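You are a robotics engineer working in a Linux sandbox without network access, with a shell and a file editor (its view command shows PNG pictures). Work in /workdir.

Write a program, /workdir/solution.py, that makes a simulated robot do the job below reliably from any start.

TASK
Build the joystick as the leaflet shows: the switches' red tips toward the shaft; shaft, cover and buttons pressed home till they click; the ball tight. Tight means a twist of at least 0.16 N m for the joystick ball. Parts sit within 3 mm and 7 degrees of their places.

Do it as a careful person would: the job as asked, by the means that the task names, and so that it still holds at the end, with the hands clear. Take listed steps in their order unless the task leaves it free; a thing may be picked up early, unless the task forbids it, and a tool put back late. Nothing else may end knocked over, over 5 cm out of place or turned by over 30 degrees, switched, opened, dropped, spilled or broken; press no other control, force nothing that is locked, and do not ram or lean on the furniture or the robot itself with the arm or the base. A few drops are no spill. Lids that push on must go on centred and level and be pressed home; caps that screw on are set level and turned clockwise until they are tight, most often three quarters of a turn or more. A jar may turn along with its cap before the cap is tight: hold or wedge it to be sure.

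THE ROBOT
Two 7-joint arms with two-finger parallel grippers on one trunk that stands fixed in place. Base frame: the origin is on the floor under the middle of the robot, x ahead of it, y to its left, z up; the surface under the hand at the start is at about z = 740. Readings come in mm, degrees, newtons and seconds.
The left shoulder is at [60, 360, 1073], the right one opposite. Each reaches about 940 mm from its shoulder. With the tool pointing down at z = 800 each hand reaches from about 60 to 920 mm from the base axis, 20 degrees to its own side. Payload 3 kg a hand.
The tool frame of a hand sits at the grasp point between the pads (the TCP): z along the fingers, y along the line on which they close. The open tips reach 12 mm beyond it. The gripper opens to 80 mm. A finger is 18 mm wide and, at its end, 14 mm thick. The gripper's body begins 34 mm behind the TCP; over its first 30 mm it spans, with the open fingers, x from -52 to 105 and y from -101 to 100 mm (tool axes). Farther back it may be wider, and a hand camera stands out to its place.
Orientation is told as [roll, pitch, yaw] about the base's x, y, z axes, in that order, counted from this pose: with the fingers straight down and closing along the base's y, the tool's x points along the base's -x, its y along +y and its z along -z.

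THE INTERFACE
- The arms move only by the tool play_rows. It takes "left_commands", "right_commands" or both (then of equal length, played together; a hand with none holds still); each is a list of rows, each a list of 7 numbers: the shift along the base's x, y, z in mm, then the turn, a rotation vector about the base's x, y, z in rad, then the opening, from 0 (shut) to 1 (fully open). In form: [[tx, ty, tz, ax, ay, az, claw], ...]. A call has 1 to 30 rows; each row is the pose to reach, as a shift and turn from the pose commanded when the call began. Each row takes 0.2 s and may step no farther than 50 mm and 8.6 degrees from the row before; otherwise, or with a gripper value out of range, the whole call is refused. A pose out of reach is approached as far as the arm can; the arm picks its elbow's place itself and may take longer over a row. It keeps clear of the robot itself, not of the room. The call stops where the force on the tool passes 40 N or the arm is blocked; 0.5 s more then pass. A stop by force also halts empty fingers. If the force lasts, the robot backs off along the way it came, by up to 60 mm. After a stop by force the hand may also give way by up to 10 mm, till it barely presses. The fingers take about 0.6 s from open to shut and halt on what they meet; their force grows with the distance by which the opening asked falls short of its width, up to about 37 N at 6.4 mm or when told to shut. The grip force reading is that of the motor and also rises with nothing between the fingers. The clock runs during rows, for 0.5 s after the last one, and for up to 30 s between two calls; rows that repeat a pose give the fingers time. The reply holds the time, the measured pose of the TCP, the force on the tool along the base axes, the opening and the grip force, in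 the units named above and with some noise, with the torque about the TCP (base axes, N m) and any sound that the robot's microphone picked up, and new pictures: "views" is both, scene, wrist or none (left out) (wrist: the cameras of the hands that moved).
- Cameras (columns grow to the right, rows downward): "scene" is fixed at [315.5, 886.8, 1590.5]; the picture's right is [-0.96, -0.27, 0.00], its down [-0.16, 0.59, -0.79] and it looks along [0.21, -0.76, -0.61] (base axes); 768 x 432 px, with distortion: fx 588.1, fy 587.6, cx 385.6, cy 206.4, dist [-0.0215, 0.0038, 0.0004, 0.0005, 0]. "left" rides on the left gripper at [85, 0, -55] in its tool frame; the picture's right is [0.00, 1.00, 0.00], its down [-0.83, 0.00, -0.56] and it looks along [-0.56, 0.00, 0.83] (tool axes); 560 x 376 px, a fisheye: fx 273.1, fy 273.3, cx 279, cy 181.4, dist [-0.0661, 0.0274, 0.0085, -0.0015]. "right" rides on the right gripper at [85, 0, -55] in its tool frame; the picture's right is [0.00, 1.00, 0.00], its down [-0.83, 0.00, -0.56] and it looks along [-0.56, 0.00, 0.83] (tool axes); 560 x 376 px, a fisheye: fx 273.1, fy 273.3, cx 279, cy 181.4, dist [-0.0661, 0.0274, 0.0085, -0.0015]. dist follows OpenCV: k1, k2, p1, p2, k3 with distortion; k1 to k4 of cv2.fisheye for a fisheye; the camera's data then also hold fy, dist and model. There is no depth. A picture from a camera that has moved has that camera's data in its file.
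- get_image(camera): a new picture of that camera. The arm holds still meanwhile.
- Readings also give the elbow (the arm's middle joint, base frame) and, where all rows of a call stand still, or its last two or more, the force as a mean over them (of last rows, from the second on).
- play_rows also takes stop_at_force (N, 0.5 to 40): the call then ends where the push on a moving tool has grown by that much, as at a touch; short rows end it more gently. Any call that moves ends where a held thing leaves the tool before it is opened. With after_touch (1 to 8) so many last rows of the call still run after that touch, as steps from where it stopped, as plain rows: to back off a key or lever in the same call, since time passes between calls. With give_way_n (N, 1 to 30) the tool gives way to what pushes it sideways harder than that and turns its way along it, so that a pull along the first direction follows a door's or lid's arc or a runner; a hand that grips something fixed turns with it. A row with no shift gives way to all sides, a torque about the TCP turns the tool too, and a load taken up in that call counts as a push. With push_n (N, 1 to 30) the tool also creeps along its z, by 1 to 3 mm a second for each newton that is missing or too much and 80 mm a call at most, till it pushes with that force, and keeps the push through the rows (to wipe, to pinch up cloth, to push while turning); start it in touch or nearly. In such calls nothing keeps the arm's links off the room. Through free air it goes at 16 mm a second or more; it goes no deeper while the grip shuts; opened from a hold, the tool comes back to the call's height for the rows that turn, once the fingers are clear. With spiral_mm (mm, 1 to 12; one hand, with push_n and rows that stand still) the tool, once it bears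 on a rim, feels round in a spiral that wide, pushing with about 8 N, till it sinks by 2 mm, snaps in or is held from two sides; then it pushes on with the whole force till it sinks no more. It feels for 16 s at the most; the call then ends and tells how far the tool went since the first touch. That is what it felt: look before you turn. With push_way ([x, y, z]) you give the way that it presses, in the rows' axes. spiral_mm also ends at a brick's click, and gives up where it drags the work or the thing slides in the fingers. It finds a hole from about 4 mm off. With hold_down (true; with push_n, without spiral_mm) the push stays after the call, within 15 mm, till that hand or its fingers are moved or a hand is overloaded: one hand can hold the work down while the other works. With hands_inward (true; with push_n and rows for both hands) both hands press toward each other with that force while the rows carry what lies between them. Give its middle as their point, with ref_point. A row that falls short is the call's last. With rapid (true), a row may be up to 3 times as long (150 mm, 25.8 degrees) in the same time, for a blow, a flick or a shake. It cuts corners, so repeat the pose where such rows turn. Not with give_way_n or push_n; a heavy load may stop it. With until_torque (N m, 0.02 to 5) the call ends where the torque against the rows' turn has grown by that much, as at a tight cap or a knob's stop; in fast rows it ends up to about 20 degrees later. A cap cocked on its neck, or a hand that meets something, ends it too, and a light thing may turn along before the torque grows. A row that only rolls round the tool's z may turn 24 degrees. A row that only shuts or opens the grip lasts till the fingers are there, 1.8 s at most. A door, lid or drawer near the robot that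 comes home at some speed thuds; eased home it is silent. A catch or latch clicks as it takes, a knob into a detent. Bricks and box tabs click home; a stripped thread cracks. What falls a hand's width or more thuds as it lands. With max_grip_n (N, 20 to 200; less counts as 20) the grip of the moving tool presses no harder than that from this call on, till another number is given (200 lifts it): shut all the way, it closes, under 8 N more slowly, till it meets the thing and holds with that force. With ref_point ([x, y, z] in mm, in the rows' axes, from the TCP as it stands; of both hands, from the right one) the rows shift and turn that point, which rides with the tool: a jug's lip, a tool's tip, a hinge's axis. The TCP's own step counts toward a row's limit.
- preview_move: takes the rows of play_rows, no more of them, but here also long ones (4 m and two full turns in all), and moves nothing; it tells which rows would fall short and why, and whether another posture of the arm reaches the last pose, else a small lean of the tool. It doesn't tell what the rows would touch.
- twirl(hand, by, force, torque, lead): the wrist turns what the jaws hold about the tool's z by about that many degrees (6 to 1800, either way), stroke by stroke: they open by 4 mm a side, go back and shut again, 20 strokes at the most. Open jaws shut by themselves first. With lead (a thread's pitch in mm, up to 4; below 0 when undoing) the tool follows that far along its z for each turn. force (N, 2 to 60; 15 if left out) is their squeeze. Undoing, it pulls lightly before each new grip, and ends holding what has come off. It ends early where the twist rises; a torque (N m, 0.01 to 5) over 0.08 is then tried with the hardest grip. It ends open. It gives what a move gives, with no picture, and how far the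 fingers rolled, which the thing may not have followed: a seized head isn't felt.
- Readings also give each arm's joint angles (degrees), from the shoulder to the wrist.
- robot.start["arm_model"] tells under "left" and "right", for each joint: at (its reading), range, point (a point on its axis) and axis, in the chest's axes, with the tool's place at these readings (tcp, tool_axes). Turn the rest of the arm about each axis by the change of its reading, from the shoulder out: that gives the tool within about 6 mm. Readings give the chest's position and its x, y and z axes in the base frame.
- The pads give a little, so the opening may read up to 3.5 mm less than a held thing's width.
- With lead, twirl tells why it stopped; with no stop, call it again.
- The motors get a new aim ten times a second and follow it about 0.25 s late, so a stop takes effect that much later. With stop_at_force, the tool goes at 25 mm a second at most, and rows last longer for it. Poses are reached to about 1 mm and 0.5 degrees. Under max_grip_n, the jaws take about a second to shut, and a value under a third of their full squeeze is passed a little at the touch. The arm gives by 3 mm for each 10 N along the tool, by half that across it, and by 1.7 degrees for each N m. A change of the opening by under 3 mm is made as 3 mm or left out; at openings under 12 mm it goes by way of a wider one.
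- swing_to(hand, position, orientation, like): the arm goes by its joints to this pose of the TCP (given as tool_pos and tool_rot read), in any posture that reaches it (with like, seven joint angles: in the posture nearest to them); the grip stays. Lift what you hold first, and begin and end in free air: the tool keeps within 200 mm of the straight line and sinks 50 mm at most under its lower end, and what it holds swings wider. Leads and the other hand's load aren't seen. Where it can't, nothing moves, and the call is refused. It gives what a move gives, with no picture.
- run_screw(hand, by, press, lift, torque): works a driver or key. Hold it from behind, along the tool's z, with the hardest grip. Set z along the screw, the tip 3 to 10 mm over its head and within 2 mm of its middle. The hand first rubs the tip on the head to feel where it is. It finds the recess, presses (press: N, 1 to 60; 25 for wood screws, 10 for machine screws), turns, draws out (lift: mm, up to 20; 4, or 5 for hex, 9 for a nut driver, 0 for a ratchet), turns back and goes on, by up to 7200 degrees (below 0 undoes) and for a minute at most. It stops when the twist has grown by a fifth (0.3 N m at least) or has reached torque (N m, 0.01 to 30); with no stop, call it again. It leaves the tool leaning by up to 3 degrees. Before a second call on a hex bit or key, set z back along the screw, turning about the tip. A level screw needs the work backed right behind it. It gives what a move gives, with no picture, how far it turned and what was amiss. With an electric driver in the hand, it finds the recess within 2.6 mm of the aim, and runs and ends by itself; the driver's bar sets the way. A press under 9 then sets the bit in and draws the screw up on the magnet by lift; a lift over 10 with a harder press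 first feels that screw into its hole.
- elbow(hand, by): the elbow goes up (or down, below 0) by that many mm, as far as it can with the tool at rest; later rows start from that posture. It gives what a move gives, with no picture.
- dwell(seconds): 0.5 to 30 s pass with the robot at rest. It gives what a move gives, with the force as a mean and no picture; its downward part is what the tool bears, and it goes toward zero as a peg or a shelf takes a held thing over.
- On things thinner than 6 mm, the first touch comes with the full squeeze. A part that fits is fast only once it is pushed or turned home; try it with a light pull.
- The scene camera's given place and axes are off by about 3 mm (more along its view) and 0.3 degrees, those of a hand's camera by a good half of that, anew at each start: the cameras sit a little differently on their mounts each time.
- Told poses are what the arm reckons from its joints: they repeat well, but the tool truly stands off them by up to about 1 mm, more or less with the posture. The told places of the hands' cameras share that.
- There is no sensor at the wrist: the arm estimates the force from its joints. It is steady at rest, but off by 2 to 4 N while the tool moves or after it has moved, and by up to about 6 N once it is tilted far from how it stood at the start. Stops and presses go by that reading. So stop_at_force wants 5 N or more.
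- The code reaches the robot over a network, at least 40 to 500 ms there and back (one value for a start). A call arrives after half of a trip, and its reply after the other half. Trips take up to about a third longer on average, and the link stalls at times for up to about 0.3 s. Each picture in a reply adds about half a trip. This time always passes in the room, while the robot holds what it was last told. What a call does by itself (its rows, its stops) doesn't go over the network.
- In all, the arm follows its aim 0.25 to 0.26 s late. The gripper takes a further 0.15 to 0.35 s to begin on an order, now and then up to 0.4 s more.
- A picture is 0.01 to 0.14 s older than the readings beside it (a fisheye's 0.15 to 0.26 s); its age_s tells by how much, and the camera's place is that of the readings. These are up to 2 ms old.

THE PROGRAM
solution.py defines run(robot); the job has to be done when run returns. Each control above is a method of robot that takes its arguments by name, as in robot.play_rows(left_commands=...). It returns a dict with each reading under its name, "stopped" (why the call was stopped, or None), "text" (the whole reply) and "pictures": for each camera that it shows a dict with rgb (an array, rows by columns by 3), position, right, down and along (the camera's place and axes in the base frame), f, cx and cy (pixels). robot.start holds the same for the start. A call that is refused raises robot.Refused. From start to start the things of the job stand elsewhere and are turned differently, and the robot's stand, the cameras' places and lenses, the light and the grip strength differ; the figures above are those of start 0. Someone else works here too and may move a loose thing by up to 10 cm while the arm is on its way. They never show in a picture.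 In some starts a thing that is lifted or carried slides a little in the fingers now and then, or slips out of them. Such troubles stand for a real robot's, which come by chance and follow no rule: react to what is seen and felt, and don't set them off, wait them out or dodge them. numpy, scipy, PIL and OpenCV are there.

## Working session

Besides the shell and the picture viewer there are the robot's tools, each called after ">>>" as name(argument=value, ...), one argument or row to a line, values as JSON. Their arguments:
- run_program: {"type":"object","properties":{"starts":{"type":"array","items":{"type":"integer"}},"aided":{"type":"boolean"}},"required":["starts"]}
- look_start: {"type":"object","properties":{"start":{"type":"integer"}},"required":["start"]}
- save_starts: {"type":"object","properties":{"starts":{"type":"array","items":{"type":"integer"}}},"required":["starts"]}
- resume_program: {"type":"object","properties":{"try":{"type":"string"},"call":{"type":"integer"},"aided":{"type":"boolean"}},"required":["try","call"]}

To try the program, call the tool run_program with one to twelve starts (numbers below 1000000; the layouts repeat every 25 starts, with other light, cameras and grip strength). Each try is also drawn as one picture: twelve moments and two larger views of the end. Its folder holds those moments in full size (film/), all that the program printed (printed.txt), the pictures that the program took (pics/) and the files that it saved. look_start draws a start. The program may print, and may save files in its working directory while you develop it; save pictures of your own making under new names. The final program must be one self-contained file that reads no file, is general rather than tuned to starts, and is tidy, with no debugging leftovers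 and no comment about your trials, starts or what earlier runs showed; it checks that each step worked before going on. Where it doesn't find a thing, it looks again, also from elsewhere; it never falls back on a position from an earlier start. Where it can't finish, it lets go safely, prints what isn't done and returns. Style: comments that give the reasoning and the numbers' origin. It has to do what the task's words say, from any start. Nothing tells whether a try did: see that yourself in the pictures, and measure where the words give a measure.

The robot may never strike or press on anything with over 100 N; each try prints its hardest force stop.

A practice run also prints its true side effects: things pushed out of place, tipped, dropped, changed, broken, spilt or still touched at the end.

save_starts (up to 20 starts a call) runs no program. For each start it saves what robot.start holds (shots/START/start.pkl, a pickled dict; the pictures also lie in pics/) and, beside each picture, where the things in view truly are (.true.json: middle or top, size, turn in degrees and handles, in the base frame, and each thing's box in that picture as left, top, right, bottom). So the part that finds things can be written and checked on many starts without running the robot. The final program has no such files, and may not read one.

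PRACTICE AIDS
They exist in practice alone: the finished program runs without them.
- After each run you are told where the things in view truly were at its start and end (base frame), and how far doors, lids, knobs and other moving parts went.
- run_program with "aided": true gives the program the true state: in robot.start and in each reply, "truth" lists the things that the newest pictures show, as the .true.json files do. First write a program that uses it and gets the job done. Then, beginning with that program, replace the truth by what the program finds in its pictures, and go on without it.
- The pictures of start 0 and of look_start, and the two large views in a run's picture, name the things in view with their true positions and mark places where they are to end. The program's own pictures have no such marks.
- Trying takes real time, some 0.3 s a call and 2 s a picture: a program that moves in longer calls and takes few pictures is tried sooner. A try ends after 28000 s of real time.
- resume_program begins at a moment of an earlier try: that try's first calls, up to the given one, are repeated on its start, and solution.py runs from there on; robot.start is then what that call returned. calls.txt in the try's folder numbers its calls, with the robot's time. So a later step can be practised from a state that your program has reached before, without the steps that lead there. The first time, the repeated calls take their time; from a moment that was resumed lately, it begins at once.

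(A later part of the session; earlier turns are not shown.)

```bash
cd /workdir; cat src/d_strays.py src/e_arm.py src/f_bench.py
```

```text
# -------------------------------------------------------------------- finding a dropped part

def corners(half_x, half_y, z0, z1, tone=ANY, y=0):
    """The four upright edges of a box."""
    return np.vstack([line((s * half_x, y + t * half_y, z0), (s * half_x, y + t * half_y, z1),
                           s * X, t * Y, tone, True, 0.8) for s in (-1, 1) for t in (-1, 1)])


def all_round(kind, edges=(), flanks=(), marks=()):
    return replace(kind, edges=[kind.edges, *edges], flanks=[*kind.flanks, *flanks],
                   marks=[*kind.marks, *marks])


# How a kind of part is found after a fall: its colours, its model with the edges that don't show
# while it stands, and the turns about its x and y with which it comes to rest on a level face.
Stray = namedtuple('Stray', 'colours model rests')
STRAYS = {
    SWITCH: Stray(('grey', 'black', 'red'),
                  all_round(SWITCH, [frame(14, 7.9, 0, ANY, True, face=-1), corners(14, 7.9, 0, 10.3),
                                     frame(4, 1.7, 3, RED, y=9.6, face=-1, trim=0.8)],
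                            marks=[('sooty', dots(5, -1)), ('red', dots(0.4, 2.3, y=9.8))]),
                  ((0, 0), (180, 0), (90, 0), (-90, 0), (0, 90), (0, -90))),
    SHAFT: Stray(('grey', 'cream'),
                 all_round(SHAFT, [rim(14, 0, ANY, True, face=-1), rim(3, 58)], [(4.5, 5, 17, ANY)]),
                 ((0, 0), (0, 90), (0, 102), (0, 110), (0, 118))),
    BUSH: Stray(('red',), BUSH, ((0, 0), (0, 90))),
    COVER: Stray(('black',), COVER, tuple(product((0, -18, 18), repeat=2))),
    BUTTON: Stray(('yellow',),
                  all_round(BUTTON, [rim(14.6, 18.5, YELLOW, True, face=-1), rim(11.4, 27, YELLOW)]),
                  ((0, 0), (0, 81), (0, 180))),
    WASHER: Stray(('black',), WASHER, ((0, 0),)),
    SLEEVE: Stray(('blue',), SLEEVE, ((0, 0), (0, 90))),
    BALL: Stray(('blue',), BALL, ((0, 0),)),
}
RINGS = (BUSH, WASHER, SLEEVE)  # the same either way up
# The black rim of the base.
BASE_RIM = [solid for s in (-1, 1) for solid in (box(76, 4, 0, 16, SOCKET_OFFSET, s * 49.5),
                                                 box(4, 53, 0, 16, SOCKET_OFFSET + s * 72.5))]


def stray_places(views, bench, kind, middle, span, cell):
    """Places in space at which the views agree on a patch of the part's colours that no known
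    thing accounts for. The clearest and nearest to `middle` come first."""
    radius = kind.spot[1]
    grid = np.stack(np.meshgrid(*[np.arange(c - span, c + span, cell) for c in middle[:2]],
                                bench.table + np.arange(2, 90, cell), indexing='ij'), -1)
    # The part may lie on the base or on the fitted cover, so their flat tops are not blanked.
    known = [thing.pose @ solid.skin(8) for thing in bench.things
             for solid in thing.kind.solids[thing.seated and thing.kind in (BASE, COVER):]]
    if bench.anchor is bench.base:
        known += [bench.base.pose @ solid.skin(8) for solid in BASE_RIM]
    votes = voters = 0
    for view in views:
        mask = np.uint8(view.has_colour(view.rgb, *STRAYS[kind].colours))
        for points in known + [view.tool @ solid.skin(8) for solid in view.hand[:6]]:
            hull = cv2.convexHull(np.int32(view.pixels(points).round()))
            cv2.polylines(cv2.fillConvexPoly(mask, hull, 0), [hull], True, 0, 3)
        px_per_mm = view.focal[0] / np.linalg.norm(view.pose.p - (*middle[:2], bench.table))
        rows, columns = np.indices(mask.shape)
        lens = np.float32(np.hypot(columns - view.centre[0], rows - view.centre[1]) < LENS_CIRCLE)
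        mask = cv2.morphologyEx(mask, cv2.MORPH_OPEN, disc(round(2 * px_per_mm)))  # no print or lines
        share = cv2.GaussianBlur(mask * lens, (0, 0), 0.7 * radius * px_per_mm)
        uv = np.float32(view.pixels(grid).reshape(len(grid), -1, 2))
        votes = votes + cv2.remap(share, uv, None, cv2.INTER_LINEAR)
        voters = voters + cv2.remap(lens, uv, None, cv2.INTER_LINEAR)
    merit = (votes / (voters + 0.5)).reshape(grid.shape[:3])
    size = int(2 * radius / cell) | 1
    peaks = (merit > 0.1) & (merit == ndimage.maximum_filter(merit, (size, size, 2 * grid.shape[2])))
    peaks &= bench.clutter[bench.cells(grid)] < 40  # not the pictures on the leaflet
    distance = np.linalg.norm(grid[peaks][:, :2] - middle[:2], axis=1)
    return grid[peaks][np.argsort(distance / 200 - merit[peaks])]


def best_shift(views, kind, pose, shifts):
    """How well the part's edges show at the best of these shifts, and that pose."""
    merit, pivot = 0, pose @ kind.spot[0]
    for view in views:
        _, uv, normal, tones = view.outline(kind, pose)
        uv = uv + (view.pixels(pivot + shifts) - view.pixels(pivot))[:, None]
        inside, outside = (sample(view.rgb, uv + side * 3 * normal) for side in (-1, 1))
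        contrast = edge_strength(inside - outside, tones) / (inside[..., 1] + outside[..., 1] + 60)
        merit = merit + np.clip(contrast * 8, -0.5, 1).mean(1)
    return merit.max(), pose + shifts[merit.argmax()]


def recognise(views, kind, place, others):
    """The part as it lies about this place, whichever way up, from close views."""
    _, model, rests = STRAYS[kind]
    spot = np.array(kind.spot[0]) if kind in (SHAFT, COVER) else kind.middle
    cube = np.array(list(product((-1, 0, 1), repeat=3)))
    wide = np.array(list(product(range(-6, 7, 2), range(-6, 7, 2), range(-9, 4, 3))))
    step = {SHAFT: 4, COVER: 8}.get(kind, 15)
    turns = [turn(Z, yaw) @ turn(X, x) @ turn(Y, y) for x, y in rests
             for yaw in np.arange(0, 360 if kind.symmetry or y % 180 else 1, step)]
    tried = sorted((best_shift(views, model, Pose(R, place - R @ spot), wide) for R in turns),
                   key=lambda option: -option[0])
    found = []
    for merit, pose in tried[:12]:
        # It may lean on something: a climb over small turns finds out.
        for size in (step * 0.8, step * 0.8, step * 0.4) if kind is not BALL else ():
            merit, pose = max([(merit, pose)] + [
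                best_shift(views, model, pose.stepped(np.r_[0, 0, 0, np.radians(size) * axis], pose @ spot), 1.5 * cube)
                for axis in np.vstack([np.eye(3), -np.eye(3)])], key=lambda option: option[0])
        twist = (15, 15, 15 * bool(kind.symmetry)) if kind is not BALL else (0, 0, 0)
        thing = fit(views, model, pose, (6, 6, 6), twist, (6, 4, 3, 2, 1.5), others, pose.R)
        # A switch's outline is nearly the same whichever way round it is; its colours decide.
        for axis in (None, X, Y, Z) if kind is SWITCH else (None,):
            if axis is not None:
                pose = thing.pose.stepped(np.r_[0, 0, 0, thing.pose.R @ axis * np.pi], thing.pose @ (0, 0, 5.15))
            seen = thing if axis is None else fit(views, model, pose, (2, 2, 2), (5, 5, 5), (2, 1.5), others)
            found.append(Thing(kind, seen.pose, seen.score * (colour_match(views, seen, others) if kind is SWITCH else 1)))
    return max(found, key=lambda thing: thing.score)


def ball_axis(views, middle, otherwise=Z):
    """The ball's axis, from its dark hole toward its middle, if the hole shows."""
    n = np.arange(4000)  # directions 3 degrees apart, on a golden spiral
    z, a = 1 - (2 * n + 1) / len(n), n * np.pi * (3 - np.sqrt(5))
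    out = np.c_[np.sqrt(1 - z ** 2) * np.cos(a), np.sqrt(1 - z ** 2) * np.sin(a), z]
    u = unit(np.cross(out, (0.6, 0.8, 0.01)))
    a = np.radians(np.arange(0, 360, 30))[:, None]
    circle = u[:, None] * np.cos(a) + np.cross(out, u)[:, None] * np.sin(a)
    mouth = middle + BALL.sphere[1] * out
    darkness = np.zeros(len(n))
    for view in views:
        inner, outer = (view.colours(mouth[:, None] + r * circle) for r in (2, 5.5))
        contrast = (np.percentile(np.log(outer[..., 2] + 8), 25, axis=1)
                    - np.log(inner[..., 2] + 8).mean(1))
        seen = ((np.sum(out * unit(view.pose.p - mouth), 1) > 0.3) & view.shows(mouth)
                & (view.has_colour(outer, 'blue').mean(1) > 0.7))
        darkness = np.maximum(darkness, contrast * seen)
    trace('note', 'hole %.2f' % darkness.max())
    if darkness.max() < 0.3:
        return otherwise
    near = (out @ out[darkness.argmax()] > 0.95) & (darkness > 0.5 * darkness.max())
    return -unit(darkness[near] @ out[near])


def ball_pose(middle, axis):
    R = turn(unit(np.cross(Z, axis) + 1e-9), np.degrees(np.arccos(axis[2])))
    return Pose(R, middle - axis * BALL.sphere[1])

# -------------------------------------------------------------------------------- the arms

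DOWN = np.diag([-1.0, 1.0, -1.0])  # the tool's axes at roll = pitch = yaw = 0
CAMERA = np.array([85.0, 0.0, -55.0])  # its place in the tool frame
WIDE = 80.0  # the gripper's full opening
ROW_TURN = 8.0  # a row may turn by 8.6 degrees


class Trouble(Exception):
    """A step did not go as planned. It may leave in doubt how a part lies that is within
    `radius` of where `suspect` was."""

    def __init__(self, message, suspect=None, radius=15):
        super().__init__(message)
        self.suspect, self.radius = suspect, radius


def facing(yaw, lean=0):
    """A tool orientation. At yaw 0 the camera is on the robot's side of the fingers; a lean
    turns the fingers toward the camera's side."""
    return turn(Z, yaw) @ turn(Y, lean) @ DOWN


def swing_and_yaw(R):
    """Splits a tool orientation into a yaw and the swing (a rotation vector) that follows it."""
    axis = np.cross(-Z, R[:, 2])
    swing = unit(axis) * np.arctan2(np.linalg.norm(axis), -R[2, 2])
    return swing, bearing((Rotation.from_rotvec(-swing).as_matrix() @ R @ DOWN)[:, 0])


# The right elbow swings out by up to 130 mm as the hand turns, and drifts, and there is a wall on
# that side. So before each part the arm takes up a posture with its elbow tucked in. These joint
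# angles come from the arm model.
REST, TUCKED = Pose(facing(45), (600, -250, 950)), (40, 10.5, -29, 125.5, 8, 45, -39)


class Arm:
    """One arm. Rows count from the pose last commanded, so that pose is kept as `aim`."""

    def __init__(self, robot, side):
        self.robot, self.side = robot, side
        self.sign = 1 if side == 'left' else -1
        self.shoulder = np.array([60.0, 360.0 * self.sign, 1073.0])
        self.mid_roll = -45 if side == 'left' else 37  # 45 by the arm model; 8 less when tucked in
        self.mount = Pose()  # how the camera sits off its told place
        self.held = None  # the part in the fingers, with its pose in the tool frame
        self.clicks = 0  # how many have been heard so far
        self.stopped = None  # why a call was last stopped
        # Where it waits for the other arm. The right one keeps its elbow off the wall there.
        self.parking = Pose(facing(0), (340, 400, 1055)) if side == 'left' else REST + (0, -120, 30)
        self.note(robot.start)
        self.aim, self.opening = self.tool, WIDE

    def note(self, reply):
        self.reply = reply
        angles = reply[self.side + '_tool_rot']
        self.tool = Pose(Rotation.from_euler('xyz', angles, degrees=True).as_matrix() @ DOWN,
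                         reply[self.side + '_tool_pos'])
        self.width = reply[self.side + '_width']
        self.clicks += any(word in line for line in reply['text'].splitlines()
                           if line.startswith('heard') for word in ('snap', 'click'))
        if self.held and (self.width < 4 or 'left the tool' in reply['text']):
            lost, self.held, self.aim = Thing(self.held.kind, self.tool @ self.held.pose), None, self.tool
            raise Trouble(f'the {lost.kind.name} slipped out of the fingers', lost, np.inf)

    def wrist_roll(self, pose):
        """About how far the last joint is from the middle of its range of 2 x 164 degrees."""
        return wrap(swing_and_yaw(pose.R)[1] - bearing(pose.p - self.shoulder) - self.mid_roll)

    def spare_reach(self, pose):
        """How much farther the arm could stretch. By the arm model the wrist's joints cross
        207 mm behind the TCP and 88 mm to the side, and 719 mm from the shoulder at most."""
        wrist = (pose @ (0, 0, -207) - self.shoulder) @ pose.R
        return 719 - np.hypot(np.hypot(wrist[0], wrist[1]) - 88, wrist[2])

    def reaches(self, pose):
        return self.spare_reach(pose) > 4 and abs(self.wrist_roll(pose)) < 157

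    def within_reach(self, pose):
        """The pose, drawn toward the shoulder as far as is needed."""
        while self.spare_reach(pose) < 8:
            pose = pose + 5 * unit((self.shoulder - pose.p) * (1, 1, 0))
        return pose

    def path(self, start, end, step):
        """Poses in a straight line, turning the way round that the wrist allows."""
        (swing0, yaw0), (swing1, yaw1) = swing_and_yaw(start.R), swing_and_yaw(end.R)
        roll = (self.wrist_roll(end) - self.wrist_roll(start)
                + bearing(end.p - self.shoulder) - bearing(start.p - self.shoulder))
        spin = np.hypot(roll, np.degrees(np.linalg.norm(swing1 - swing0)))
        n = int(max(1, np.ceil(np.linalg.norm(end.p - start.p) / step), np.ceil(spin / ROW_TURN)))
        # Half steps at both ends keep the hand from jerking what it carries.
        shares = np.r_[0.5, np.arange(1, n), n - 0.5, n] / n if n > 1 else [1.0]
        return [Pose(Rotation.from_rotvec(swing0 + t * (swing1 - swing0)).as_matrix()
                     @ facing(yaw0 + t * roll), start.p + t * (end.p - start.p)) for t in shares]

    def rows(self, poses):
        return {self.side + '_commands': [np.r_[self.aim.step_to(pose), self.opening / WIDE].tolist()
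                                          for pose in poses]}

    def confirms(self, *poses):
        """Whether the robot's own preview finds the way through these poses in reach."""
        way = [pose for a, b in zip((self.aim, *poses), poses) for pose in self.path(a, b, 45)]
        way = way[::-(len(way) // 30 + 1)][::-1]
        return 'fall short' not in self.robot.preview_move(**self.rows(way))['text']

    def play(self, poses, **options):
        """Runs through the poses. Returns False if the call was stopped on the way."""
        for first in range(0, len(poses), 30):
            self.note(self.robot.play_rows(**self.rows(poses[first:first + 30]), views='none',
                                           **options))
            self.aim = poses[first:first + 30][-1]
            if self.reply['stopped']:
                self.aim, self.stopped = self.tool, self.reply['stopped']
                if 'leant on' in self.reply['text']:
                    self.note(self.robot.elbow(hand=self.side, by=100))
                return False
        return True

    def move(self, pose):
        """A straight move through free air."""
        if np.allclose(pose.p, self.aim.p, atol=0.2) and np.allclose(pose.R, self.aim.R, atol=0.002):
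            return
        for _ in range(2):
            if not self.play(self.path(self.aim, pose, 20 if self.held else 45)):
                raise Trouble(f'the {self.side} arm was stopped: {self.stopped}')
            if np.linalg.norm(self.tool.p - pose.p) < 2.5:
                # After a stop the commanded pose is known only roughly. In free air the hand
                # scatters about it by half a millimetre, so a running mean finds it again.
                self.aim = self.aim.stepped(0.2 * self.aim.step_to(self.tool), self.aim.p)
                return
            self.aim = self.tool
        raise Trouble(f'the {self.side} arm falls short of {pose.p.round()}')

    def lower(self, goal, force=8, step=3):
        """Goes down to the goal, or till it meets this force. Returns whether it did meet it."""
        start = self.aim
        if self.play(self.path(start, goal, step), stop_at_force=force):
            return False
        share = (start.p[2] - self.tool.p[2]) / (start.p[2] - goal.p[2])
        self.aim = Pose(goal.R, start.p + share * (goal.p - start.p))
        return True

    def press(self, force):
        """Presses down with this force, and eases off. The arm gives by about 0.5 mm a newton."""
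        if not self.lower(self.aim + Z * -(8 + 0.5 * force), force, step=1):
            self.play([self.aim + Z * (self.tool.p[2] - self.aim.p[2])])

    def swing(self, pose, joints):
        """Takes up the posture nearest to these joint angles."""
        angles = Rotation.from_matrix(pose.R @ DOWN).as_euler('xyz', degrees=True)
        self.note(self.robot.swing_to(hand=self.side, position=pose.p.tolist(),
                                      orientation=angles.tolist(), like=list(joints)))
        self.aim = self.tool if self.reply['stopped'] else pose

    def set_opening(self, opening):
        if opening != self.opening:
            self.opening = opening
            self.play([self.aim] * 3)

    def settle(self):
        """After a quick move the hand creeps for a moment, and a picture is 0.25 s old."""
        self.note(self.robot.dwell(seconds=0.7))

    def look(self):
        self.settle()
        picture = self.robot.get_image(camera=self.side)['pictures'][self.side]
        return View(picture, self.mount, self.tool, self.width, self.held)


# ---------------------------------------------------------------------------- the workplace

MARGINS = (2, 4, 7, 11)  # free room round the hand, from barely enough to ample
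POCKETS = np.vstack([box(37.7, 16.6, 0, 1).skin(3), box(16.6, 37.7, 0, 1).skin(3)])  # on the base


def disc(radius):
    return np.uint8(np.hypot(*np.ogrid[-radius:radius + 1, -radius:radius + 1]) <= radius + 0.3)


@lru_cache
def hand_skin(opening, pitch):
    solids = hand_solids(opening)
    return np.vstack([s.skin(pitch) for s in solids[:6]] + [s.skin(max(pitch, 6)) for s in solids[6:]])


class Bench:
    """The parts that were found, and a map, 1 mm a cell, of how high everything else stands."""
    SIZE = (780, 1120)

    def __init__(self, base):
        self.base = base
        self.things = [base]
        self.table = base.pose.p[2]
        self.corner = base.middle[:2] - (330, 560)
        self.clutter = np.zeros(self.SIZE, np.float32)
        self.mat = np.zeros(self.SIZE, bool)

    def loose(self, kind):
        return [thing for thing in self.things if thing.kind is kind and not thing.seated]

    @property
    def anchor(self):
        """What shows where the joystick is: the base, or the cover once that is on."""
        return next((thing for thing in self.things if thing.kind is COVER and thing.seated), self.base)

    def on_block(self, thing):
        return (thing.kind in (SHAFT, WASHER) and thing.pose.tilt < 1
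                and abs(thing.pose.p[2] - self.table - BLOCK_Z) < 0.5)

    def stands(self, thing):
        """Whether a part is upright, on the table or on the block."""
        return thing.pose.tilt < 1 and any(abs(thing.pose.p[2] - z) < 0.5
                                           for z in rest_heights(thing.kind, self.table))

    def missing(self, kind):
        return kind.count - sum(thing.kind is kind for thing in self.things)

    def cells(self, points):
        cells = np.clip(points[..., :2] - self.corner, 0, np.array(self.SIZE) - 1).astype(int)
        return cells[..., 0], cells[..., 1]

    def move_base(self, pose):
        """What has been built so far goes along with the base."""
        change = pose @ self.base.pose.inverse
        for thing in self.things:
            if thing.seated:
                moved = change @ thing.pose
                thing.pose = upright(*moved.p, moved.yaw)

    def map_clutter(self, views):
        """Whatever has neither the mat's colour nor the table's, and is no known part, is in the
        way. Pictures don't tell how high it is, so the map assumes the worst that is likely."""
        xs, ys = (c + np.arange(0, n, TopView.CELL) for c, n in zip(self.corner, self.SIZE))
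        seen = bare = mat = 0
        for view in views:
            top = TopView(view, self.table, xs, ys, self.things)
            clear = top.seen & (top.rgb.max(-1) < 250)  # glare takes the colour away
            seen = seen + clear
            bare = bare + (clear & view.has_colour(top.rgb, 'mat', 'wood'))
            mat = mat + (clear & view.has_colour(top.rgb, 'mat'))
        mat = ndimage.binary_opening(ndimage.binary_closing(2 * mat > seen, disc(8)), disc(12))
        clutter = ndimage.binary_opening(bare < 0.5 * seen, disc(3))
        # The leaflet is a wide thing behind the base. Some of its pictures have the table's
        # colour, so fewer views suffice to show it. It leans back by 35 degrees: it rises by
        # 1.45 mm for each mm behind its foot.
        paper = ndimage.binary_opening(bare < 0.7 * seen, disc(2))
        paper[xs < self.base.middle[0] + 60] = False
        labels, _ = ndimage.label(ndimage.binary_dilation(paper, disc(3)))
        paper &= np.isin(labels, [n + 1 for n, (_, across) in enumerate(ndimage.find_objects(labels))
                                  if (across.stop - across.start) * TopView.CELL > 200])
        behind = np.cumsum(np.maximum.accumulate(paper, 0), 0) * TopView.CELL
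        # Other things lie flat. What hides the table all along the mat's right side is a wall.
        heights = np.maximum(np.minimum(1.45 * behind, 290), 24 * clutter)
        heights[:, (clutter[mat.any(1)].mean(0) > 0.85) & (ys < self.base.middle[1])] = 290
        # The mat is a rectangle, whatever hides parts of it.
        mat = np.outer(mat.sum(1) > 0.2 * mat.sum(1).max(), mat.sum(0) > 0.2 * mat.sum(0).max())
        cell = np.ones((int(TopView.CELL),) * 2, bool)
        self.clutter, self.mat = np.kron(heights, cell).astype(np.float32), np.kron(mat, cell)


class Obstacles:
    """The heights that a hand has to stay above, for each of the margins."""

    def __init__(self, bench, without=()):
        self.bench = bench
        heights = bench.clutter.copy()
        for thing in bench.things:
            if thing not in without:
                points = thing.pose @ thing.kind.skin
                np.maximum.at(heights, bench.cells(points), points[:, 2] - bench.table)
        np.maximum.at(heights, bench.cells(bench.base.pose @ POCKETS), BRACKET_Z)
        self.heights = []
        for margin in MARGINS:
            grown = cv2.dilate(heights, disc(margin))
            self.heights.append(bench.table + np.where(grown > 0, grown + 1 + margin / 3, 1))

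    def rise(self, points, level=-1):
        """By how much the points would have to rise to keep that margin."""
        return np.max(self.heights[level][self.bench.cells(points)] - points[..., 2])

    def room(self, points):
        """How many of the margins the points keep."""
        return next((n for n in range(len(MARGINS)) if self.rise(points, n) > 0), len(MARGINS))

    def hand_room(self, tool, *openings):
        return self.room(tool @ np.vstack([hand_skin(opening, 3) for opening in openings]))
```

```bash
cd /workdir; cat src/g_planning.py
```

```text
# -------------------------------------------------------------------------------- planning

EVERY_15, EVERY_30 = tuple(range(0, 360, 15)), tuple(range(0, 360, 30))
FLAT_GAP = 3.5  # a washer that lies flat is approached to within this, and the rest is felt
LEANS = (0, 10, -10, 20, -20, 30, 40)  # leaning the hand adds up to 130 mm to its reach


@dataclass
class Grip:
    """How a kind of part is taken. The finger tips end 12 mm below the TCP."""
    height: float  # of the TCP over the part's origin
    width: float  # what the opening reads then: 1 to 2 mm less than the part's size
    opening: float  # on the way down
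    turns: tuple = EVERY_15  # of the hand against the part
    floor: float = 2  # the tips stay this far above the part's origin
    lean: float = 0  # the most with which the part can still be seated
    shifts: tuple = (0,)  # of the fingers off the part's middle, along the tool's x


GRIPS = {
    # By its ends, and above the walls of the pockets, which are 3.6 mm high.
    SWITCH: Grip(17.5, 26.9, 42, (90, 270)),
    SHAFT: Grip(32, 8.4, 26, lean=20),
    BUSH: Grip(18.5, 18.0, 36),
    # By its collar, which has twelve flats.
    COVER: Grip(51, 38.6, 58, EVERY_30, floor=COVER_Z + 1.5, lean=10),
    # By its flange, so that the tips stay above the cover.
    BUTTON: Grip(32.5, 27.4, 44),
    # By its rim, where that stands out over the ridge of the block.
    WASHER: Grip(10.5, 35.2, 46, floor=-6, lean=30),
    SLEEVE: Grip(17, 14.0, 30),
    BALL: Grip(18.5, 33.3, 50),
}
# A part that lies close to something else is first moved with a grip that needs less room: off
# its middle and opened less, and a switch also by its sides or by opposite corners.
SPARE_GRIPS = {
    SWITCH: [Grip(15, 18.0, 34, (0, 180)), Grip(15, 29.3, 46, (60, 120, 240, 300)),
             Grip(17.5, 26.9, 34, (90, 270), shifts=(0, 5, -5, 10, -10)),
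             Grip(17.5, 18.0, 26, (0, 180), shifts=(0, 6, -6)),
             Grip(17.5, 14.8, 23, (0, 180), shifts=(15, -15))],
    **{kind: [replace(GRIPS[kind], opening=GRIPS[kind].width + 9, shifts=(0, 5, -5))]
       for kind in (BUSH, BUTTON, SLEEVE, BALL)},
}


@dataclass(eq=False)
class Seat:
    """A part's place in the finished joystick, in the base's frame."""
    name: str
    kind: Kind
    pose: Pose
    entry: float  # from this far above its place the part is guided by a pocket, hole or the shaft
    # The part is in if the hand comes down to within this of its place. A ledge stops it higher.
    inside: float
    ledge: float = None  # that ledge's height, if a part that has slid could be taken to be on it
    turns: tuple = EVERY_15  # with which it fits
    short: float = 0  # it is let go this far above its place, and slides home
    clicks: bool = False


SHAFT_TOP = SOCKET_Z + 58
COVER_SEAT = 8.5
COLLAR_TOP = COVER_SEAT + COLLAR_Z
# In the order of the leaflet. Each switch is turned so that its red tip points at the shaft.
SEATS = [
    *[Seat(f'switch {n + 1}', SWITCH, upright(yaw=90 * n) @ upright(POCKET_R, 0, BOARD_Z, 90),
           BRACKET_Z - BOARD_Z, 1.3, ledge=4, turns=(0,)) for n in range(4)],
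    Seat('shaft', SHAFT, upright(z=SOCKET_Z), 6.5, 4.3, ledge=6.5, turns=(0, 90, 180, 270),
         short=1.5, clicks=True),
    # The gripper's body would meet the shaft's top before the bush is down.
    Seat('bush', BUSH, upright(z=25.3), SHAFT_TOP - 25.3, 20, short=5),
    Seat('cover', COVER, upright(z=COVER_SEAT), SHAFT_TOP - COVER_SEAT - COVER_Z + 4, 3.8, ledge=6.5,
         turns=(0,), short=1.5, clicks=True),
    *[Seat(f'button {n + 1}', BUTTON, upright(*hole, COVER_SEAT + COVER_Z - 18.5), 18.5, 12,
           short=5, clicks=True) for n, hole in enumerate(HOLES)],
    # The finger tips reach below the washer and meet the collar first.
    Seat('washer', WASHER, upright(z=COLLAR_TOP), SHAFT_TOP - COLLAR_TOP, 9, short=6),
    Seat('sleeve', SLEEVE, upright(z=COLLAR_TOP + 3), SHAFT_TOP - COLLAR_TOP - 3, 7.5, short=1),
    # The ball is set on the end of the thread, and goes 6 mm farther down as it is screwed on.
    Seat('ball', BALL, upright(z=SHAFT_TOP - 1.3), 1.3, np.inf),
]


@dataclass
class Grasp:
    arm: Arm
    thing: Thing
    grip: Grip
    hand: Pose  # the tool's pose in the part's frame
    lean: float
    merit: float
    turn: float = None  # with which the part then goes into its seat


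def comfort(arm, tool):
    """Highest where the arm is neither stretched out nor near the end of its wrist's roll."""
    return min(arm.spare_reach(tool), 40) / 40 - max(abs(arm.wrist_roll(tool)) - 110, 0) / 50


def grasps(obstacles, arm, thing, grip):
    """The ways in which this arm can take the part where it lies, the best first."""
    found = []
    flat = thing.kind is WASHER and not obstacles.bench.on_block(thing)
    for lean in (0,) if flat else LEANS:
        tips = 12 * np.cos(np.radians(lean)) + 9.5 * abs(np.sin(np.radians(lean)))
        height = max(grip.height, tips + (FLAT_GAP if flat else grip.floor))
        for yaw, shift in product(grip.turns, grip.shifts):
            hand = Pose(facing(yaw, lean), turn(Z, yaw) @ (shift, 0, height))
            tool = thing.pose @ hand
            # The map leaves the part out, but the camera must not come down on it or the table.
            if arm.reaches(tool) and (hand @ (114, 0, -42))[2] > max(grip.floor, 0) + 10:
                room = obstacles.hand_room(tool, grip.opening, grip.width)
                if room:
                    merit = 2 * np.sqrt(room) + comfort(arm, tool) - (abs(lean) + abs(shift)) / 10
                    found.append(Grasp(arm, thing, grip, hand, abs(lean), merit))
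    return sorted(found, key=lambda grasp: -grasp.merit)


def release_opening(grip):
    return grip.width + 9


def best_turn(bench, obstacles, arm, seat, held, start):
    """The turn with which the part is best put into its seat, or None if there is no room."""
    grip, options = GRIPS[seat.kind], []
    for angle in seat.turns:
        tool = bench.base.pose @ seat.pose @ upright(z=seat.short + 3, yaw=angle) @ held.inverse
        if arm.reaches(tool):
            room = obstacles.hand_room(tool, release_opening(grip), grip.width)
            effort = abs(arm.wrist_roll(tool) - arm.wrist_roll(start)) / 300
            if room:
                options.append((2 * np.sqrt(room) + comfort(arm, tool) - effort, angle))
    return max(options)[1] if options else None


def direct_grasp(bench, arm, thing, seat):
    """The best grasp with which the part can be taken and seated in one go, or None."""
    # The shaft passes between the fingers, with more room than a map of heights can show.
    grip = GRIPS[thing.kind]
    obstacles = Obstacles(bench, [thing, *(t for t in bench.things if t.kind is SHAFT and t.seated)])
    for grasp in grasps(Obstacles(bench, [thing]), arm, thing, grip):
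        if grasp.lean <= grip.lean:
            tool = thing.pose @ grasp.hand
            grasp.turn = best_turn(bench, obstacles, arm, seat, grasp.hand.inverse, tool)
            if grasp.turn is not None and arm.confirms(tool + Z * 60, tool):
                return grasp
    return None


def set_down_height(kind, held, R):
    """For a held part with this orientation: how far its origin is above the table when it or
    the hand comes down there, and how far it then has to fall."""
    part = (kind.skin @ R.T)[:, 2].min()
    hand = ((Pose(R) @ held.inverse) @ hand_skin(40, 8))[:, 2].min() - 1.5
    return -min(part, hand), max(part - hand, 0)


def free_place(bench, arm, thing, held, grip, taker, R=np.eye(3), retakes=None):
    """A pose on the mat at which this arm can put the part down, upright or with the orientation
    R, and from which `taker` can take it by one of the `retakes`: by default, its usual grips.
    Places near where it lies come first."""
    obstacles, kind, options = Obstacles(bench, [thing]), thing.kind, []
    blocked = (obstacles.heights[0] > bench.table + 2) | ~bench.mat
    free = cv2.distanceTransform(np.uint8(~blocked), cv2.DIST_L2, 3)
    rest = Pose(R, Z * set_down_height(kind, held, R)[0])
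    hand, outline = rest @ held.inverse, rest @ kind.skin[::len(kind.skin) // 150 + 1]
    final = GRIPS[kind]
    retakes = retakes or [Pose(facing(yaw), rest.p + Z * max(final.height, 14)) for yaw in final.turns]
    for cell in np.argwhere(free[::15, ::15] > 25) * 15:
        for yaw in EVERY_30:
            place = upright(*(bench.corner + cell), bench.table, yaw)
            tool = place @ hand
            # Leaning far toward or away from the shoulder would bring the wrist down on the table.
            low_wrist = hand.tilt < 125 and abs(tool.R[:2, 2] @ unit((tool.p - arm.shoulder)[:2])) > 0.4
            if arm.reaches(tool) and taker.spare_reach(place @ retakes[0]) > 20 and not low_wrist:
                gap = free[bench.cells(place @ outline)].min()
                if gap > 8:
                    options.append((min(gap, 45) / 10 + comfort(arm, tool)
                                    - apart(place.p, thing.pose.p) / 150, place))
    for _, place in sorted(options, key=lambda option: -option[0])[:600]:
        if (obstacles.hand_room(place @ hand, release_opening(grip)) > 2
                and any(taker.reaches(place @ retake)
                        and obstacles.hand_room(place @ retake, final.opening) > 2 for retake in retakes)
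                and arm.confirms(place @ hand)):
            return place @ rest
    return None


# How a fallen part is pinched: at which heights along its axis, and the tilt from which it comes
# back upright by itself (two thirds of the angle at which its middle is over its foot's edge).
PINCHES = {SWITCH: ([5.15], 38), SHAFT: ([40, 30, 20], 3), BUSH: ([6.75], 38), BUTTON: ([21.2], 27),
           WASHER: ([1.5], 50), SLEEVE: ([6.15], 35), BALL: ([15.5], 3)}
BACK_LEAN = -25  # the camera then just clears the table


def pinch_grasps(obstacles, arm, thing):
    """Grasps of a fallen part in which the fingers close along a level line."""
    kind, R = thing.kind, thing.pose.R
    if kind is SWITCH:
        lines = [(bearing(axis), width) for axis, width in zip(R.T, (26.9, 18, 9.3)) if abs(axis[2]) < 0.45]
    else:
        turns = EVERY_30[:6] if thing.pose.tilt > 172 else [bearing(R[:, 2]) + 90]
        lines = [(angle, GRIPS[kind].width) for angle in turns]
    for (angle, width), side, lean, height, shift in product(
            lines, (-90, 90), (BACK_LEAN, -20, -10, 0, 15, 30, 45), PINCHES[kind][0], (0, 5, -5)):
        grip, point = Grip(height, width, width + 11), thing.pose @ (0, 0, height)
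        tool = Pose(facing(angle + side, lean), point + turn(Z, angle + side) @ (shift, 0, 3))
        skin = np.vstack([hand_skin(grip.opening, 3), hand_skin(width, 3)])
        tool += Z * max(0, obstacles.rise(tool @ skin, 0) + 0.3)
        across, _, along = tool.inverse @ point
        inside = (tool.inverse @ thing.pose) @ kind.skin
        # The pads have to reach past the middle of a round part; a flat face can be held higher.
        if (along < (13 if kind is SWITCH else 10.5) and abs(across) < 8 and arm.reaches(tool)
                and not any(solid.holds(inside).any() for solid in hand_solids(grip.opening))):
            yield Grasp(arm, thing, grip, thing.pose.inverse @ tool, abs(lean),
                        np.sqrt(obstacles.hand_room(tool, grip.opening)) - np.hypot(across, along) / 5)


def righting_plans(bench, arm, thing):
    """Ways to set a fallen part down nearer to upright, by leaning the hand over between taking
    it and letting go: the grasp, the part's new orientation, and the grasp that has to follow.
    Where no way gains enough, the part is only moved to where there is room for that."""
    kind, plans = thing.kind, []

    def tilt(R):
        angle = Pose(R).tilt
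        return min(angle, 180 - angle) if kind in RINGS else angle

    for grasp in pinch_grasps(Obstacles(bench, [thing]), arm, thing):
        held = grasp.hand.inverse
        turned = [facing(0, lean) @ held.R for lean in range(-50, 82, 2)]
        options = [R for R in turned if set_down_height(kind, held, R)[1] < (0.1 if kind is SHAFT else 5)]
        if not options:
            continue
        # A switch does not topple over its tip.
        R = min(options, key=lambda R: tilt(R) - 40 * (kind is SWITCH and tilt(R) > 90) * R[2, 1])
        if tilt(R) < PINCHES[kind][1]:
            plans.append((20 - tilt(R) / 10 + grasp.merit, grasp, R, None))
            continue
        gain = tilt(thing.pose.R) - tilt(R)
        if gain < 64 or kind is SHAFT:  # a switch topples at 57 degrees
            gain, R = 0, min(options, key=lambda R: np.linalg.norm(R[2] - thing.pose.R[2]))
        onward = tilt(turn(Y, 5) @ R) < tilt(turn(Y, -5) @ R)
        point = R @ (0, 0, PINCHES[kind][0][0])
        retake = Pose(facing(0 if onward else 180, BACK_LEAN), (*point[:2], 17))
        plans.append((gain / 5 - 8 * (gain > 0) * (kind is SWITCH) * abs(R[2, 0]) + grasp.merit, grasp, R, [retake]))
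    return [plan[1:] for plan in sorted(plans, key=lambda plan: -plan[0])]


def drag_plan(bench, arm, thing):
    """For a part that can't be grasped where it lies: the pose in which the shut finger tips
    touch its top, and the shift that brings it to more room and nearer to the arm. Or None."""
    obstacles, skin = Obstacles(bench, [thing]), thing.pose @ thing.kind.skin
    low = skin[:, 2].min()
    free = cv2.distanceTransform(np.uint8(obstacles.heights[0] < low + 5), cv2.DIST_L2, 3)
    shifts = []
    for angle in EVERY_15:
        way = np.linspace(0, 45, 10)[:, None] * (turn(Z, angle) @ X)
        gaps = [free[bench.cells(skin + shift)] for shift in way]
        if all(np.sum(gap == 0) <= np.sum(gaps[0] == 0) for gap in gaps) and gaps[-1].min() > 0:
            reach = arm.spare_reach(Pose(facing(0), thing.middle + way[-1]))
            shifts.append((min(gaps[-1].min(), 25) + min(reach, 0) + 20 * bench.mat[bench.cells(thing.middle + way[-1])],
                           angle))
    if not shifts:
        return None
    shift = 45 * (turn(Z, max(shifts)[1]) @ X)
    # The cover is dragged by its flat top, beside the collar and clear of the holes.
    points = (thing.pose @ [(x, y, COVER_Z) for x, y in product((-40, 38, 90), (-40, 0, 40))]
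              if thing.kind is COVER else skin[skin[:, 2] > thing.top - 1])
    for point in sorted(points, key=lambda point: apart(point, thing.middle)):
        for lean, yaw in product((0, 20, 35, 48), range(0, 360, 15)):
            R = facing(bearing(point - arm.shoulder) + yaw, lean)
            tool = Pose(R, point - R @ (-9.5 * np.sign(lean), 0, 12))
            inside = (tool + Z * 2).inverse @ skin
            if (arm.reaches(tool) and arm.reaches(tool + shift)
                    and all(obstacles.hand_room(tool + share * shift, 0) for share in (0, 0.5, 1))
                    and not any(solid.holds(inside).any() for solid in hand_solids(0))
                    and arm.confirms(tool + Z * 15, tool, tool + shift)):
                return tool, shift
    return None


def carried_points(arm):
    points = hand_skin(round(arm.width), 8)
    return np.vstack([points, arm.held.pose @ arm.held.kind.skin[::3]]) if arm.held else points


def clear_above(bench, arm, tool):
    """The pose, raised as far as it takes to be well clear of everything."""
    return tool + Z * max(0, Obstacles(bench).rise(tool @ carried_points(arm)) + 8)


def route(bench, arm, goal):
    """Way points to the goal: up, across and down, no higher than need be. Where turning on the
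    way would swing the hand over something tall, it turns before, after, or over the base."""
    obstacles, start, points, options = Obstacles(bench), arm.aim, carried_points(arm), []
    # Someone may have moved a small part into the way, so longer trips stay above them all.
    small = [thing.top for thing in bench.things if not thing.seated and thing.top < bench.table + 40]
    floor = max(small, default=bench.table) + 5 if apart(start.p, goal.p) > 60 else bench.table

    def least_height(pose):
        swept = pose @ points
        return pose.p[2] + max(obstacles.rise(swept) + 8, floor - swept[:, 2].min())

    for via in (None, start.p, goal.p, bench.base.middle):
        stops = [start, goal] if via is None else [start, Pose(start.R, via), Pose(goal.R, via), goal]
        stops = [Pose(stop.R, (*stop.p[:2], goal.p[2])) for stop in stops]
        if all(arm.reaches(stop) for stop in stops[1:-1]):
            z = max(least_height(pose) for a, b in zip(stops, stops[1:]) for pose in arm.path(a, b, 15))
            options.append((max(z, goal.p[2]) + 40 * (via is not None), z, stops))
    _, z, stops = min(options, key=lambda option: option[0])
    cruise = max(z, goal.p[2])
    levels = [(stops[0], max(z, start.p[2]))]
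    if arm.held:
        # A part that slips out should not fall far: the hand stays low as long as it can.
        way, low = arm.path(stops[0], stops[1], 15), max(least_height(stops[0]), start.p[2])
        free = next((n for n, pose in enumerate(way) if least_height(pose) > low + 2), len(way))
        if free > 3 and cruise > low + 15:
            levels = [(stops[0], low), (way[free - 1], low), (way[free - 1], cruise)]
    levels += [(stop, cruise) for stop in stops[1:]]
    first, *rest = [Pose(stop.R, (*stop.p[:2], height)) for stop, height in levels]
    return [first, *(pose if arm.spare_reach(pose) > 0 else arm.within_reach(pose) for pose in rest), goal]
```

```bash
cd /workdir; sed -n 1,300p src/h_job.py
```

```text
# --------------------------------------------------------------------------------- the job

TABLE_GUESS = 740  # from the data sheet; the true height is felt with the finger tips
TIGHT = 0.16  # N m, as the task asks
BALL_TORQUE = 0.3  # where screwing stops: on the move, the wrist's reading is off by 0.1 or so

# Camera places over the base's middle, and the hand's lean there.
SURVEY = ([((-120, y, 310), 20) for y in (240, 90, -80, -230)]
          + [((-20, y, 280), 2) for y in (-150, 0, 150)])

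# The right hand shows the underside of a part to the left camera, which looks at it level.
SHOW = Pose(facing(-90, 70), (520, -60, 1050))
VIEWPOINTS = [Pose(facing(yaw, -56), place) for yaw, place in ((-90, (520, 30, 1060)), (-60, (470, 25, 1060)))]


class Job:
    def __init__(self, robot):
        self.robot = robot
        self.left, self.right = Arm(robot, 'left'), Arm(robot, 'right')
        self.bench = None
        self.overview = []  # the pictures of the last survey
        self.ball_fell = False
        self.rng = np.random.default_rng(0)  # a second look is taken from a little elsewhere
        self.done = []

    # ---- getting about

    def travel(self, arm, goal):
        other = self.left if arm is self.right else self.right
        if apart(other.aim.p, other.parking.p) > 20:
            for pose in route(self.bench, other, other.parking):
                other.move(pose)
        for pose in route(self.bench, arm, goal):
            arm.move(pose)

    def tuck_elbow(self):
        self.travel(self.right, REST)
        self.right.swing(REST, TUCKED)

    def look_from(self, camera, lean):
        """A picture from high above the table."""
        arm, R = self.right, facing(0, lean)
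        arm.move(arm.within_reach(Pose(R, camera - R @ CAMERA)))
        return arm.look()

    def look_round(self, point, height=65):
        """Pictures of a place from four sides."""
        arm, views = self.right, []
        self.tuck_elbow()
        for yaw in (170, 80, -10, -100):
            R = facing(bearing(point - arm.shoulder) + yaw)
            self.travel(arm, clear_above(self.bench, arm, arm.within_reach(Pose(R, point + Z * height))))
            views.append(arm.look())
        return views

    def look_down(self, arm, tool, height):
        """A picture of the place that `tool` is over, from `height` above that pose. The hand
        steps aside so that the camera looks down steeply: then a fault in height matters little."""
        aside = unit(tool.R[:, 0] * (1, 1, 0)) * np.clip(40 - (tool.R @ CAMERA)[:2] @ unit(tool.R[:2, 0]), -45, 0)
        self.travel(arm, clear_above(self.bench, arm, arm.within_reach(tool + aside + Z * height)))
        return arm.look()

    # ---- finding

    def find_base(self):
        for camera in ((480, -180, 1120), (520, 50, 1120), (620, -250, 1100), (420, -330, 1120)):
            found = notice(self.look_from(np.array(camera), 12), [BASE], TABLE_GUESS)
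            if found:
                return max(found, key=lambda thing: thing.score)
        raise Trouble('the base is not to be seen')

    def set_up(self):
        """Finds the base, the camera's true place on the hand, the parts and the table's height."""
        arm = self.right
        self.left.move(self.left.parking)
        arm.move(REST)
        arm.swing(REST, TUCKED)
        base = self.find_base()
        views, heading = [], bearing(base.pose.p - arm.shoulder)
        for yaw in (-100, -10, 80, 170):
            R = facing(heading + yaw)
            pose = arm.within_reach(Pose(R, base.pose.p + Z * 115 + R @ (-45, 0, 0)))
            if not views:
                arm.move(pose + Z * 60)
            arm.move(pose)
            views.append(arm.look())
        arm.mount, pose = calibrate(views, base.pose)
        self.bench = Bench(Thing(BASE, pose, seated=True))
        self.survey()
        rise = self.feel_board() - BOARD_Z - self.bench.table
        self.bench.table += rise
        for thing in self.bench.things:
            thing.pose += Z * rise
        arm.mount, self.bench.base.pose = calibrate(views, self.bench.base.pose)

    def feel_board(self):
        """The height of the base's board, by touching its bare end."""
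        arm, obstacles = self.right, Obstacles(self.bench)
        spot = self.bench.base.pose @ (62, 0, BOARD_Z + 12)
        tools = [Pose(facing(yaw), spot) for yaw in EVERY_15]
        tool = max((tool for tool in tools if arm.reaches(tool)),
                   key=lambda tool: obstacles.hand_room(tool + Z * 6, 0) + comfort(arm, tool))
        arm.set_opening(0)
        self.travel(arm, tool + Z * 25)
        if not arm.lower(tool + Z * -20, force=6, step=1.6):
            raise Trouble('the base is not where it was seen')
        return arm.tool.p[2] - 12

    def survey(self, shift=(0, 0, 0)):
        """Looks over the whole table, and finds all loose parts anew."""
        bench, arm = self.bench, self.right
        arm.move(Pose(arm.aim.R, (*arm.aim.p[:2], max(arm.aim.p[2], bench.table + 200))))
        arm.set_opening(WIDE)
        middle = bench.base.middle * (1, 1, 0) + Z * bench.table
        self.overview = views = [self.look_from(middle + place + shift, lean) for place, lean in SURVEY]
        built = [thing for thing in bench.things if thing.seated]
        kinds = [kind for kind in LOOSE_KINDS if sum(t.kind is kind for t in built) < kind.count]
        bench.things = choose(identify(views, kinds, bench.table), built)
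        bench.map_clutter(views)

    def find_again(self, views, thing, reaches=(7, 5, 3, 2, 1.5)):
        """Fits a part close up, where it was last seen."""
        others = [other for other in self.bench.things
                  if other is not thing and apart(other.middle, thing.middle) < 150]
        seen = refit(views, thing, 0.5, reaches, others)
        trace('again', seen, thing)
        if seen.score < (SURE if self.bench.stands(thing) else 0.7 * SURE):
            raise Trouble(f'the {thing.kind.name} is no longer where it was', thing)
        thing.pose = seen.pose

    # ---- taking

    def pick(self, grasp):
        arm, thing, grip, bench = grasp.arm, grasp.thing, grasp.grip, self.bench
        views = [self.look_down(arm, thing.pose @ grasp.hand, 75)]
        arm.set_opening(grip.opening)
        self.find_again(views, thing)
        tool = thing.pose @ grasp.hand
        self.travel(arm, tool + Z * (thing.top + 37 - tool.p[2]))
        views.append(arm.look())
        self.find_again(views, thing, (4, 3, 2, 1.5))
        tool = thing.pose @ grasp.hand
        for block in bench.loose(BLOCK) if bench.on_block(thing) else ():
            # The shaft's square foot is out of sight, but its hole is square with the block.
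            self.find_again(views, block)
            thing.pose = upright(*thing.pose.p, block.pose.yaw)
        arm.move(Pose(tool.R, (*tool.p[:2], arm.aim.p[2])))
        if arm.lower(tool, step=4) and arm.tool.p[2] > tool.p[2] + 2:
            raise Trouble(f'the fingers met something on their way to the {thing.kind.name}', thing)
        if thing.kind is WASHER and not bench.on_block(thing):
            arm.lower(tool + Z * -8, force=5, step=1)
        arm.set_opening(0)
        if abs(arm.width - grip.width) > 3:
            arm.set_opening(grip.opening)
            raise Trouble(f'the fingers did not close on the {thing.kind.name} as they should', thing)
        held = arm.tool.inverse @ thing.pose
        # Closing, the fingers draw the part to their middle and square its flats with themselves.
        if thing.kind.symmetry:
            held.R = grasp.hand.inverse.R
        held.p[1] = grasp.hand.inverse.p[1]
        arm.held = Thing(thing.kind, held)
        bench.things.remove(thing)

    def let_go(self, arm, opening):
        """Opens the fingers and rises clear of the part, which is returned."""
        thing = Thing(arm.held.kind, arm.tool @ arm.held.pose)
        arm.held = None
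        arm.set_opening(opening)
        self.bench.things.append(thing)
        arm.move(arm.aim + Z * max(thing.top + 25 - arm.aim.p[2], 15))
        return thing

    def put_down(self, arm, pose):
        """Sets the held part on the mat, and returns it."""
        tool, opening = pose @ arm.held.pose.inverse, arm.width + 9
        self.travel(arm, tool + Z * 10)
        spare = (tool @ hand_skin(round(opening), 8))[:, 2].min() - self.bench.table
        arm.lower(tool + Z * -np.clip(spare - 0.7, 0, 4), force=6, step=2)
        thing = self.let_go(arm, opening)
        if pose.tilt < PINCHES.get(thing.kind, (0, 3))[1]:
            thing.pose = upright(*thing.pose.p[:2], rest_heights(thing.kind, self.bench.table)[0],
                                 thing.pose.yaw)
        return thing

    def put_back(self, arm):
        """Puts the held part on a free place, as it is tilted in the upright hand."""
        held = Thing(arm.held.kind, arm.tool @ arm.held.pose)
        R = facing(0) @ arm.held.pose.R if held.kind is BALL else np.eye(3)
        place = free_place(self.bench, arm, held, arm.held.pose, Grip(0, round(arm.width), 0), self.right, R)
        if not place:
            raise Trouble(f'there is no room to put the {held.kind.name} down')
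        return self.put_down(arm, place)

    def ways_to_take(self, thing, without=()):
        """All grasps of a part, if the things in `without` were gone: by its usual grip first."""
        obstacles = Obstacles(self.bench, [thing, *without])
        for grip in (GRIPS[thing.kind], *SPARE_GRIPS.get(thing.kind, [])):
            for arm in (self.right, self.left):
                ways = ((grasp, thing.pose @ grasp.hand) for grasp in grasps(obstacles, arm, thing, grip))
                yield from islice((grasp for grasp, tool in ways if arm.confirms(tool + Z * 60, tool)), 3)

    def fetch(self, thing):
        """Moves a part to where the right hand can take it properly, and sets it upright or nearer
        to that. Returns the part as it should then lie, or None if there is no way."""
        if thing.fallen:
            plans = (plan for arm in (self.right, self.left)
                     for plan in righting_plans(self.bench, arm, thing)[:12]
                     if arm.confirms(thing.pose @ plan[0].hand))
        else:
            plans = ((grasp, np.eye(3), None) for grasp in self.ways_to_take(thing))
        for grasp, R, retakes in plans:
            place = free_place(self.bench, grasp.arm, thing, grasp.hand.inverse, grasp.grip, self.right,
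                               R, retakes)
            if place:
                trace('fetch', grasp.arm.side, thing, grasp.lean, grasp.grip.width, place.p, place.tilt)
                self.pick(grasp)
                thing = self.put_down(grasp.arm, place)
                self.tuck_elbow()
                return thing
        return None

    def drag(self, thing):
        """Slides a part along with the finger tips on its top. Returns it, or None if it can't."""
        for arm in (self.right, self.left):
            if plan := drag_plan(self.bench, arm, thing):
                (tool, shift), before = plan, thing.pose
                self.find_again([self.look_down(arm, tool, 75)], thing)
                tool += thing.pose.p - before.p
                arm.set_opening(0)
                self.travel(arm, arm.within_reach(tool + Z * 20))
                arm.move(tool + Z * 6)
                arm.lower(tool + Z * -6, force=5, step=1.5)
                arm.play(arm.path(arm.aim, arm.aim + shift, 3), push_n=5, push_way=[0, 0, -1])
                arm.aim = arm.tool
                arm.move(arm.aim + Z * 30)
                thing.pose += shift
                trace('drag', arm.side, thing, shift)
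                self.tuck_elbow()
                return thing
        return None

    def make_room(self, thing):
        """Moves a neighbour that keeps the fingers from a part. Returns whether it could."""
        def can_take(*without):
            if thing.fallen:
                return any(pinch_grasps(Obstacles(self.bench, [thing, *without]), self.right, thing))
            return any(self.ways_to_take(thing, without))

        if can_take():
            return False
        near = sorted((other for other in self.bench.things if other is not thing and not other.seated
                       and other.kind not in (BLOCK, SHAFT) and apart(other.middle, thing.middle) < 200),
                      key=lambda other: apart(other.middle, thing.middle))
        return any(can_take(other) and self.fetch(other) for other in near)

    def gather(self):
        """Small parts far behind the base can be reached only with the hand leaning over it, so
        they are brought nearer while the base is still flat. The tall ones go first."""
        for kind in (BALL, BUTTON, BUSH, SLEEVE, SWITCH):
            for thing in self.bench.loose(kind):
                tool = Pose(facing(0), thing.pose.p + Z * GRIPS[kind].height)
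                if max(arm.spare_reach(tool) for arm in (self.left, self.right)) < 5:
                    self.fetch(thing)

    def choose_grasp(self, seat):
        """How the right hand is to take a part for the seat. It is fetched first if need be."""
        for _ in range(4):
            things = self.bench.loose(seat.kind)
            if not things:
                raise Trouble(f'no loose {seat.kind.name} is to be seen')
            options = [direct_grasp(self.bench, self.right, thing, seat) for thing in things]
            if any(options):
                return max(filter(None, options), key=lambda grasp: grasp.merit)
            if not any(map(self.fetch, things)) and not any(map(self.make_room, things)):
                dragged = next(filter(None, map(self.drag, things)), None)
                if not dragged:
                    break
                self.set_right(self.examine_again(dragged))
        raise Trouble(f'there is no way to get at the {seat.kind.name}')

    # ---- parts that have fallen

    def examine(self, kind, place):
        """Looks from all sides at a place where a part may lie. Returns the part, or None."""
        bench = self.bench
        views = self.look_round(place, {COVER: 110, SHAFT: 80}.get(kind, 65))
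        others = [t for t in bench.things if t is not bench.base and apart(t.middle, place) < 120]
        for place in stray_places(views, bench, kind, place, 36, 1.5)[:2]:
            thing = recognise(views, kind, place, others)
            trace('examined', thing)
            if thing.score > SURE:
                break
        else:
            return None
        if kind is BALL:
            middle = thing.pose @ (Z * BALL.sphere[1])
            thing.pose = ball_pose(middle, ball_axis(views, middle))
        elif kind in RINGS and thing.pose.tilt > 90:
```

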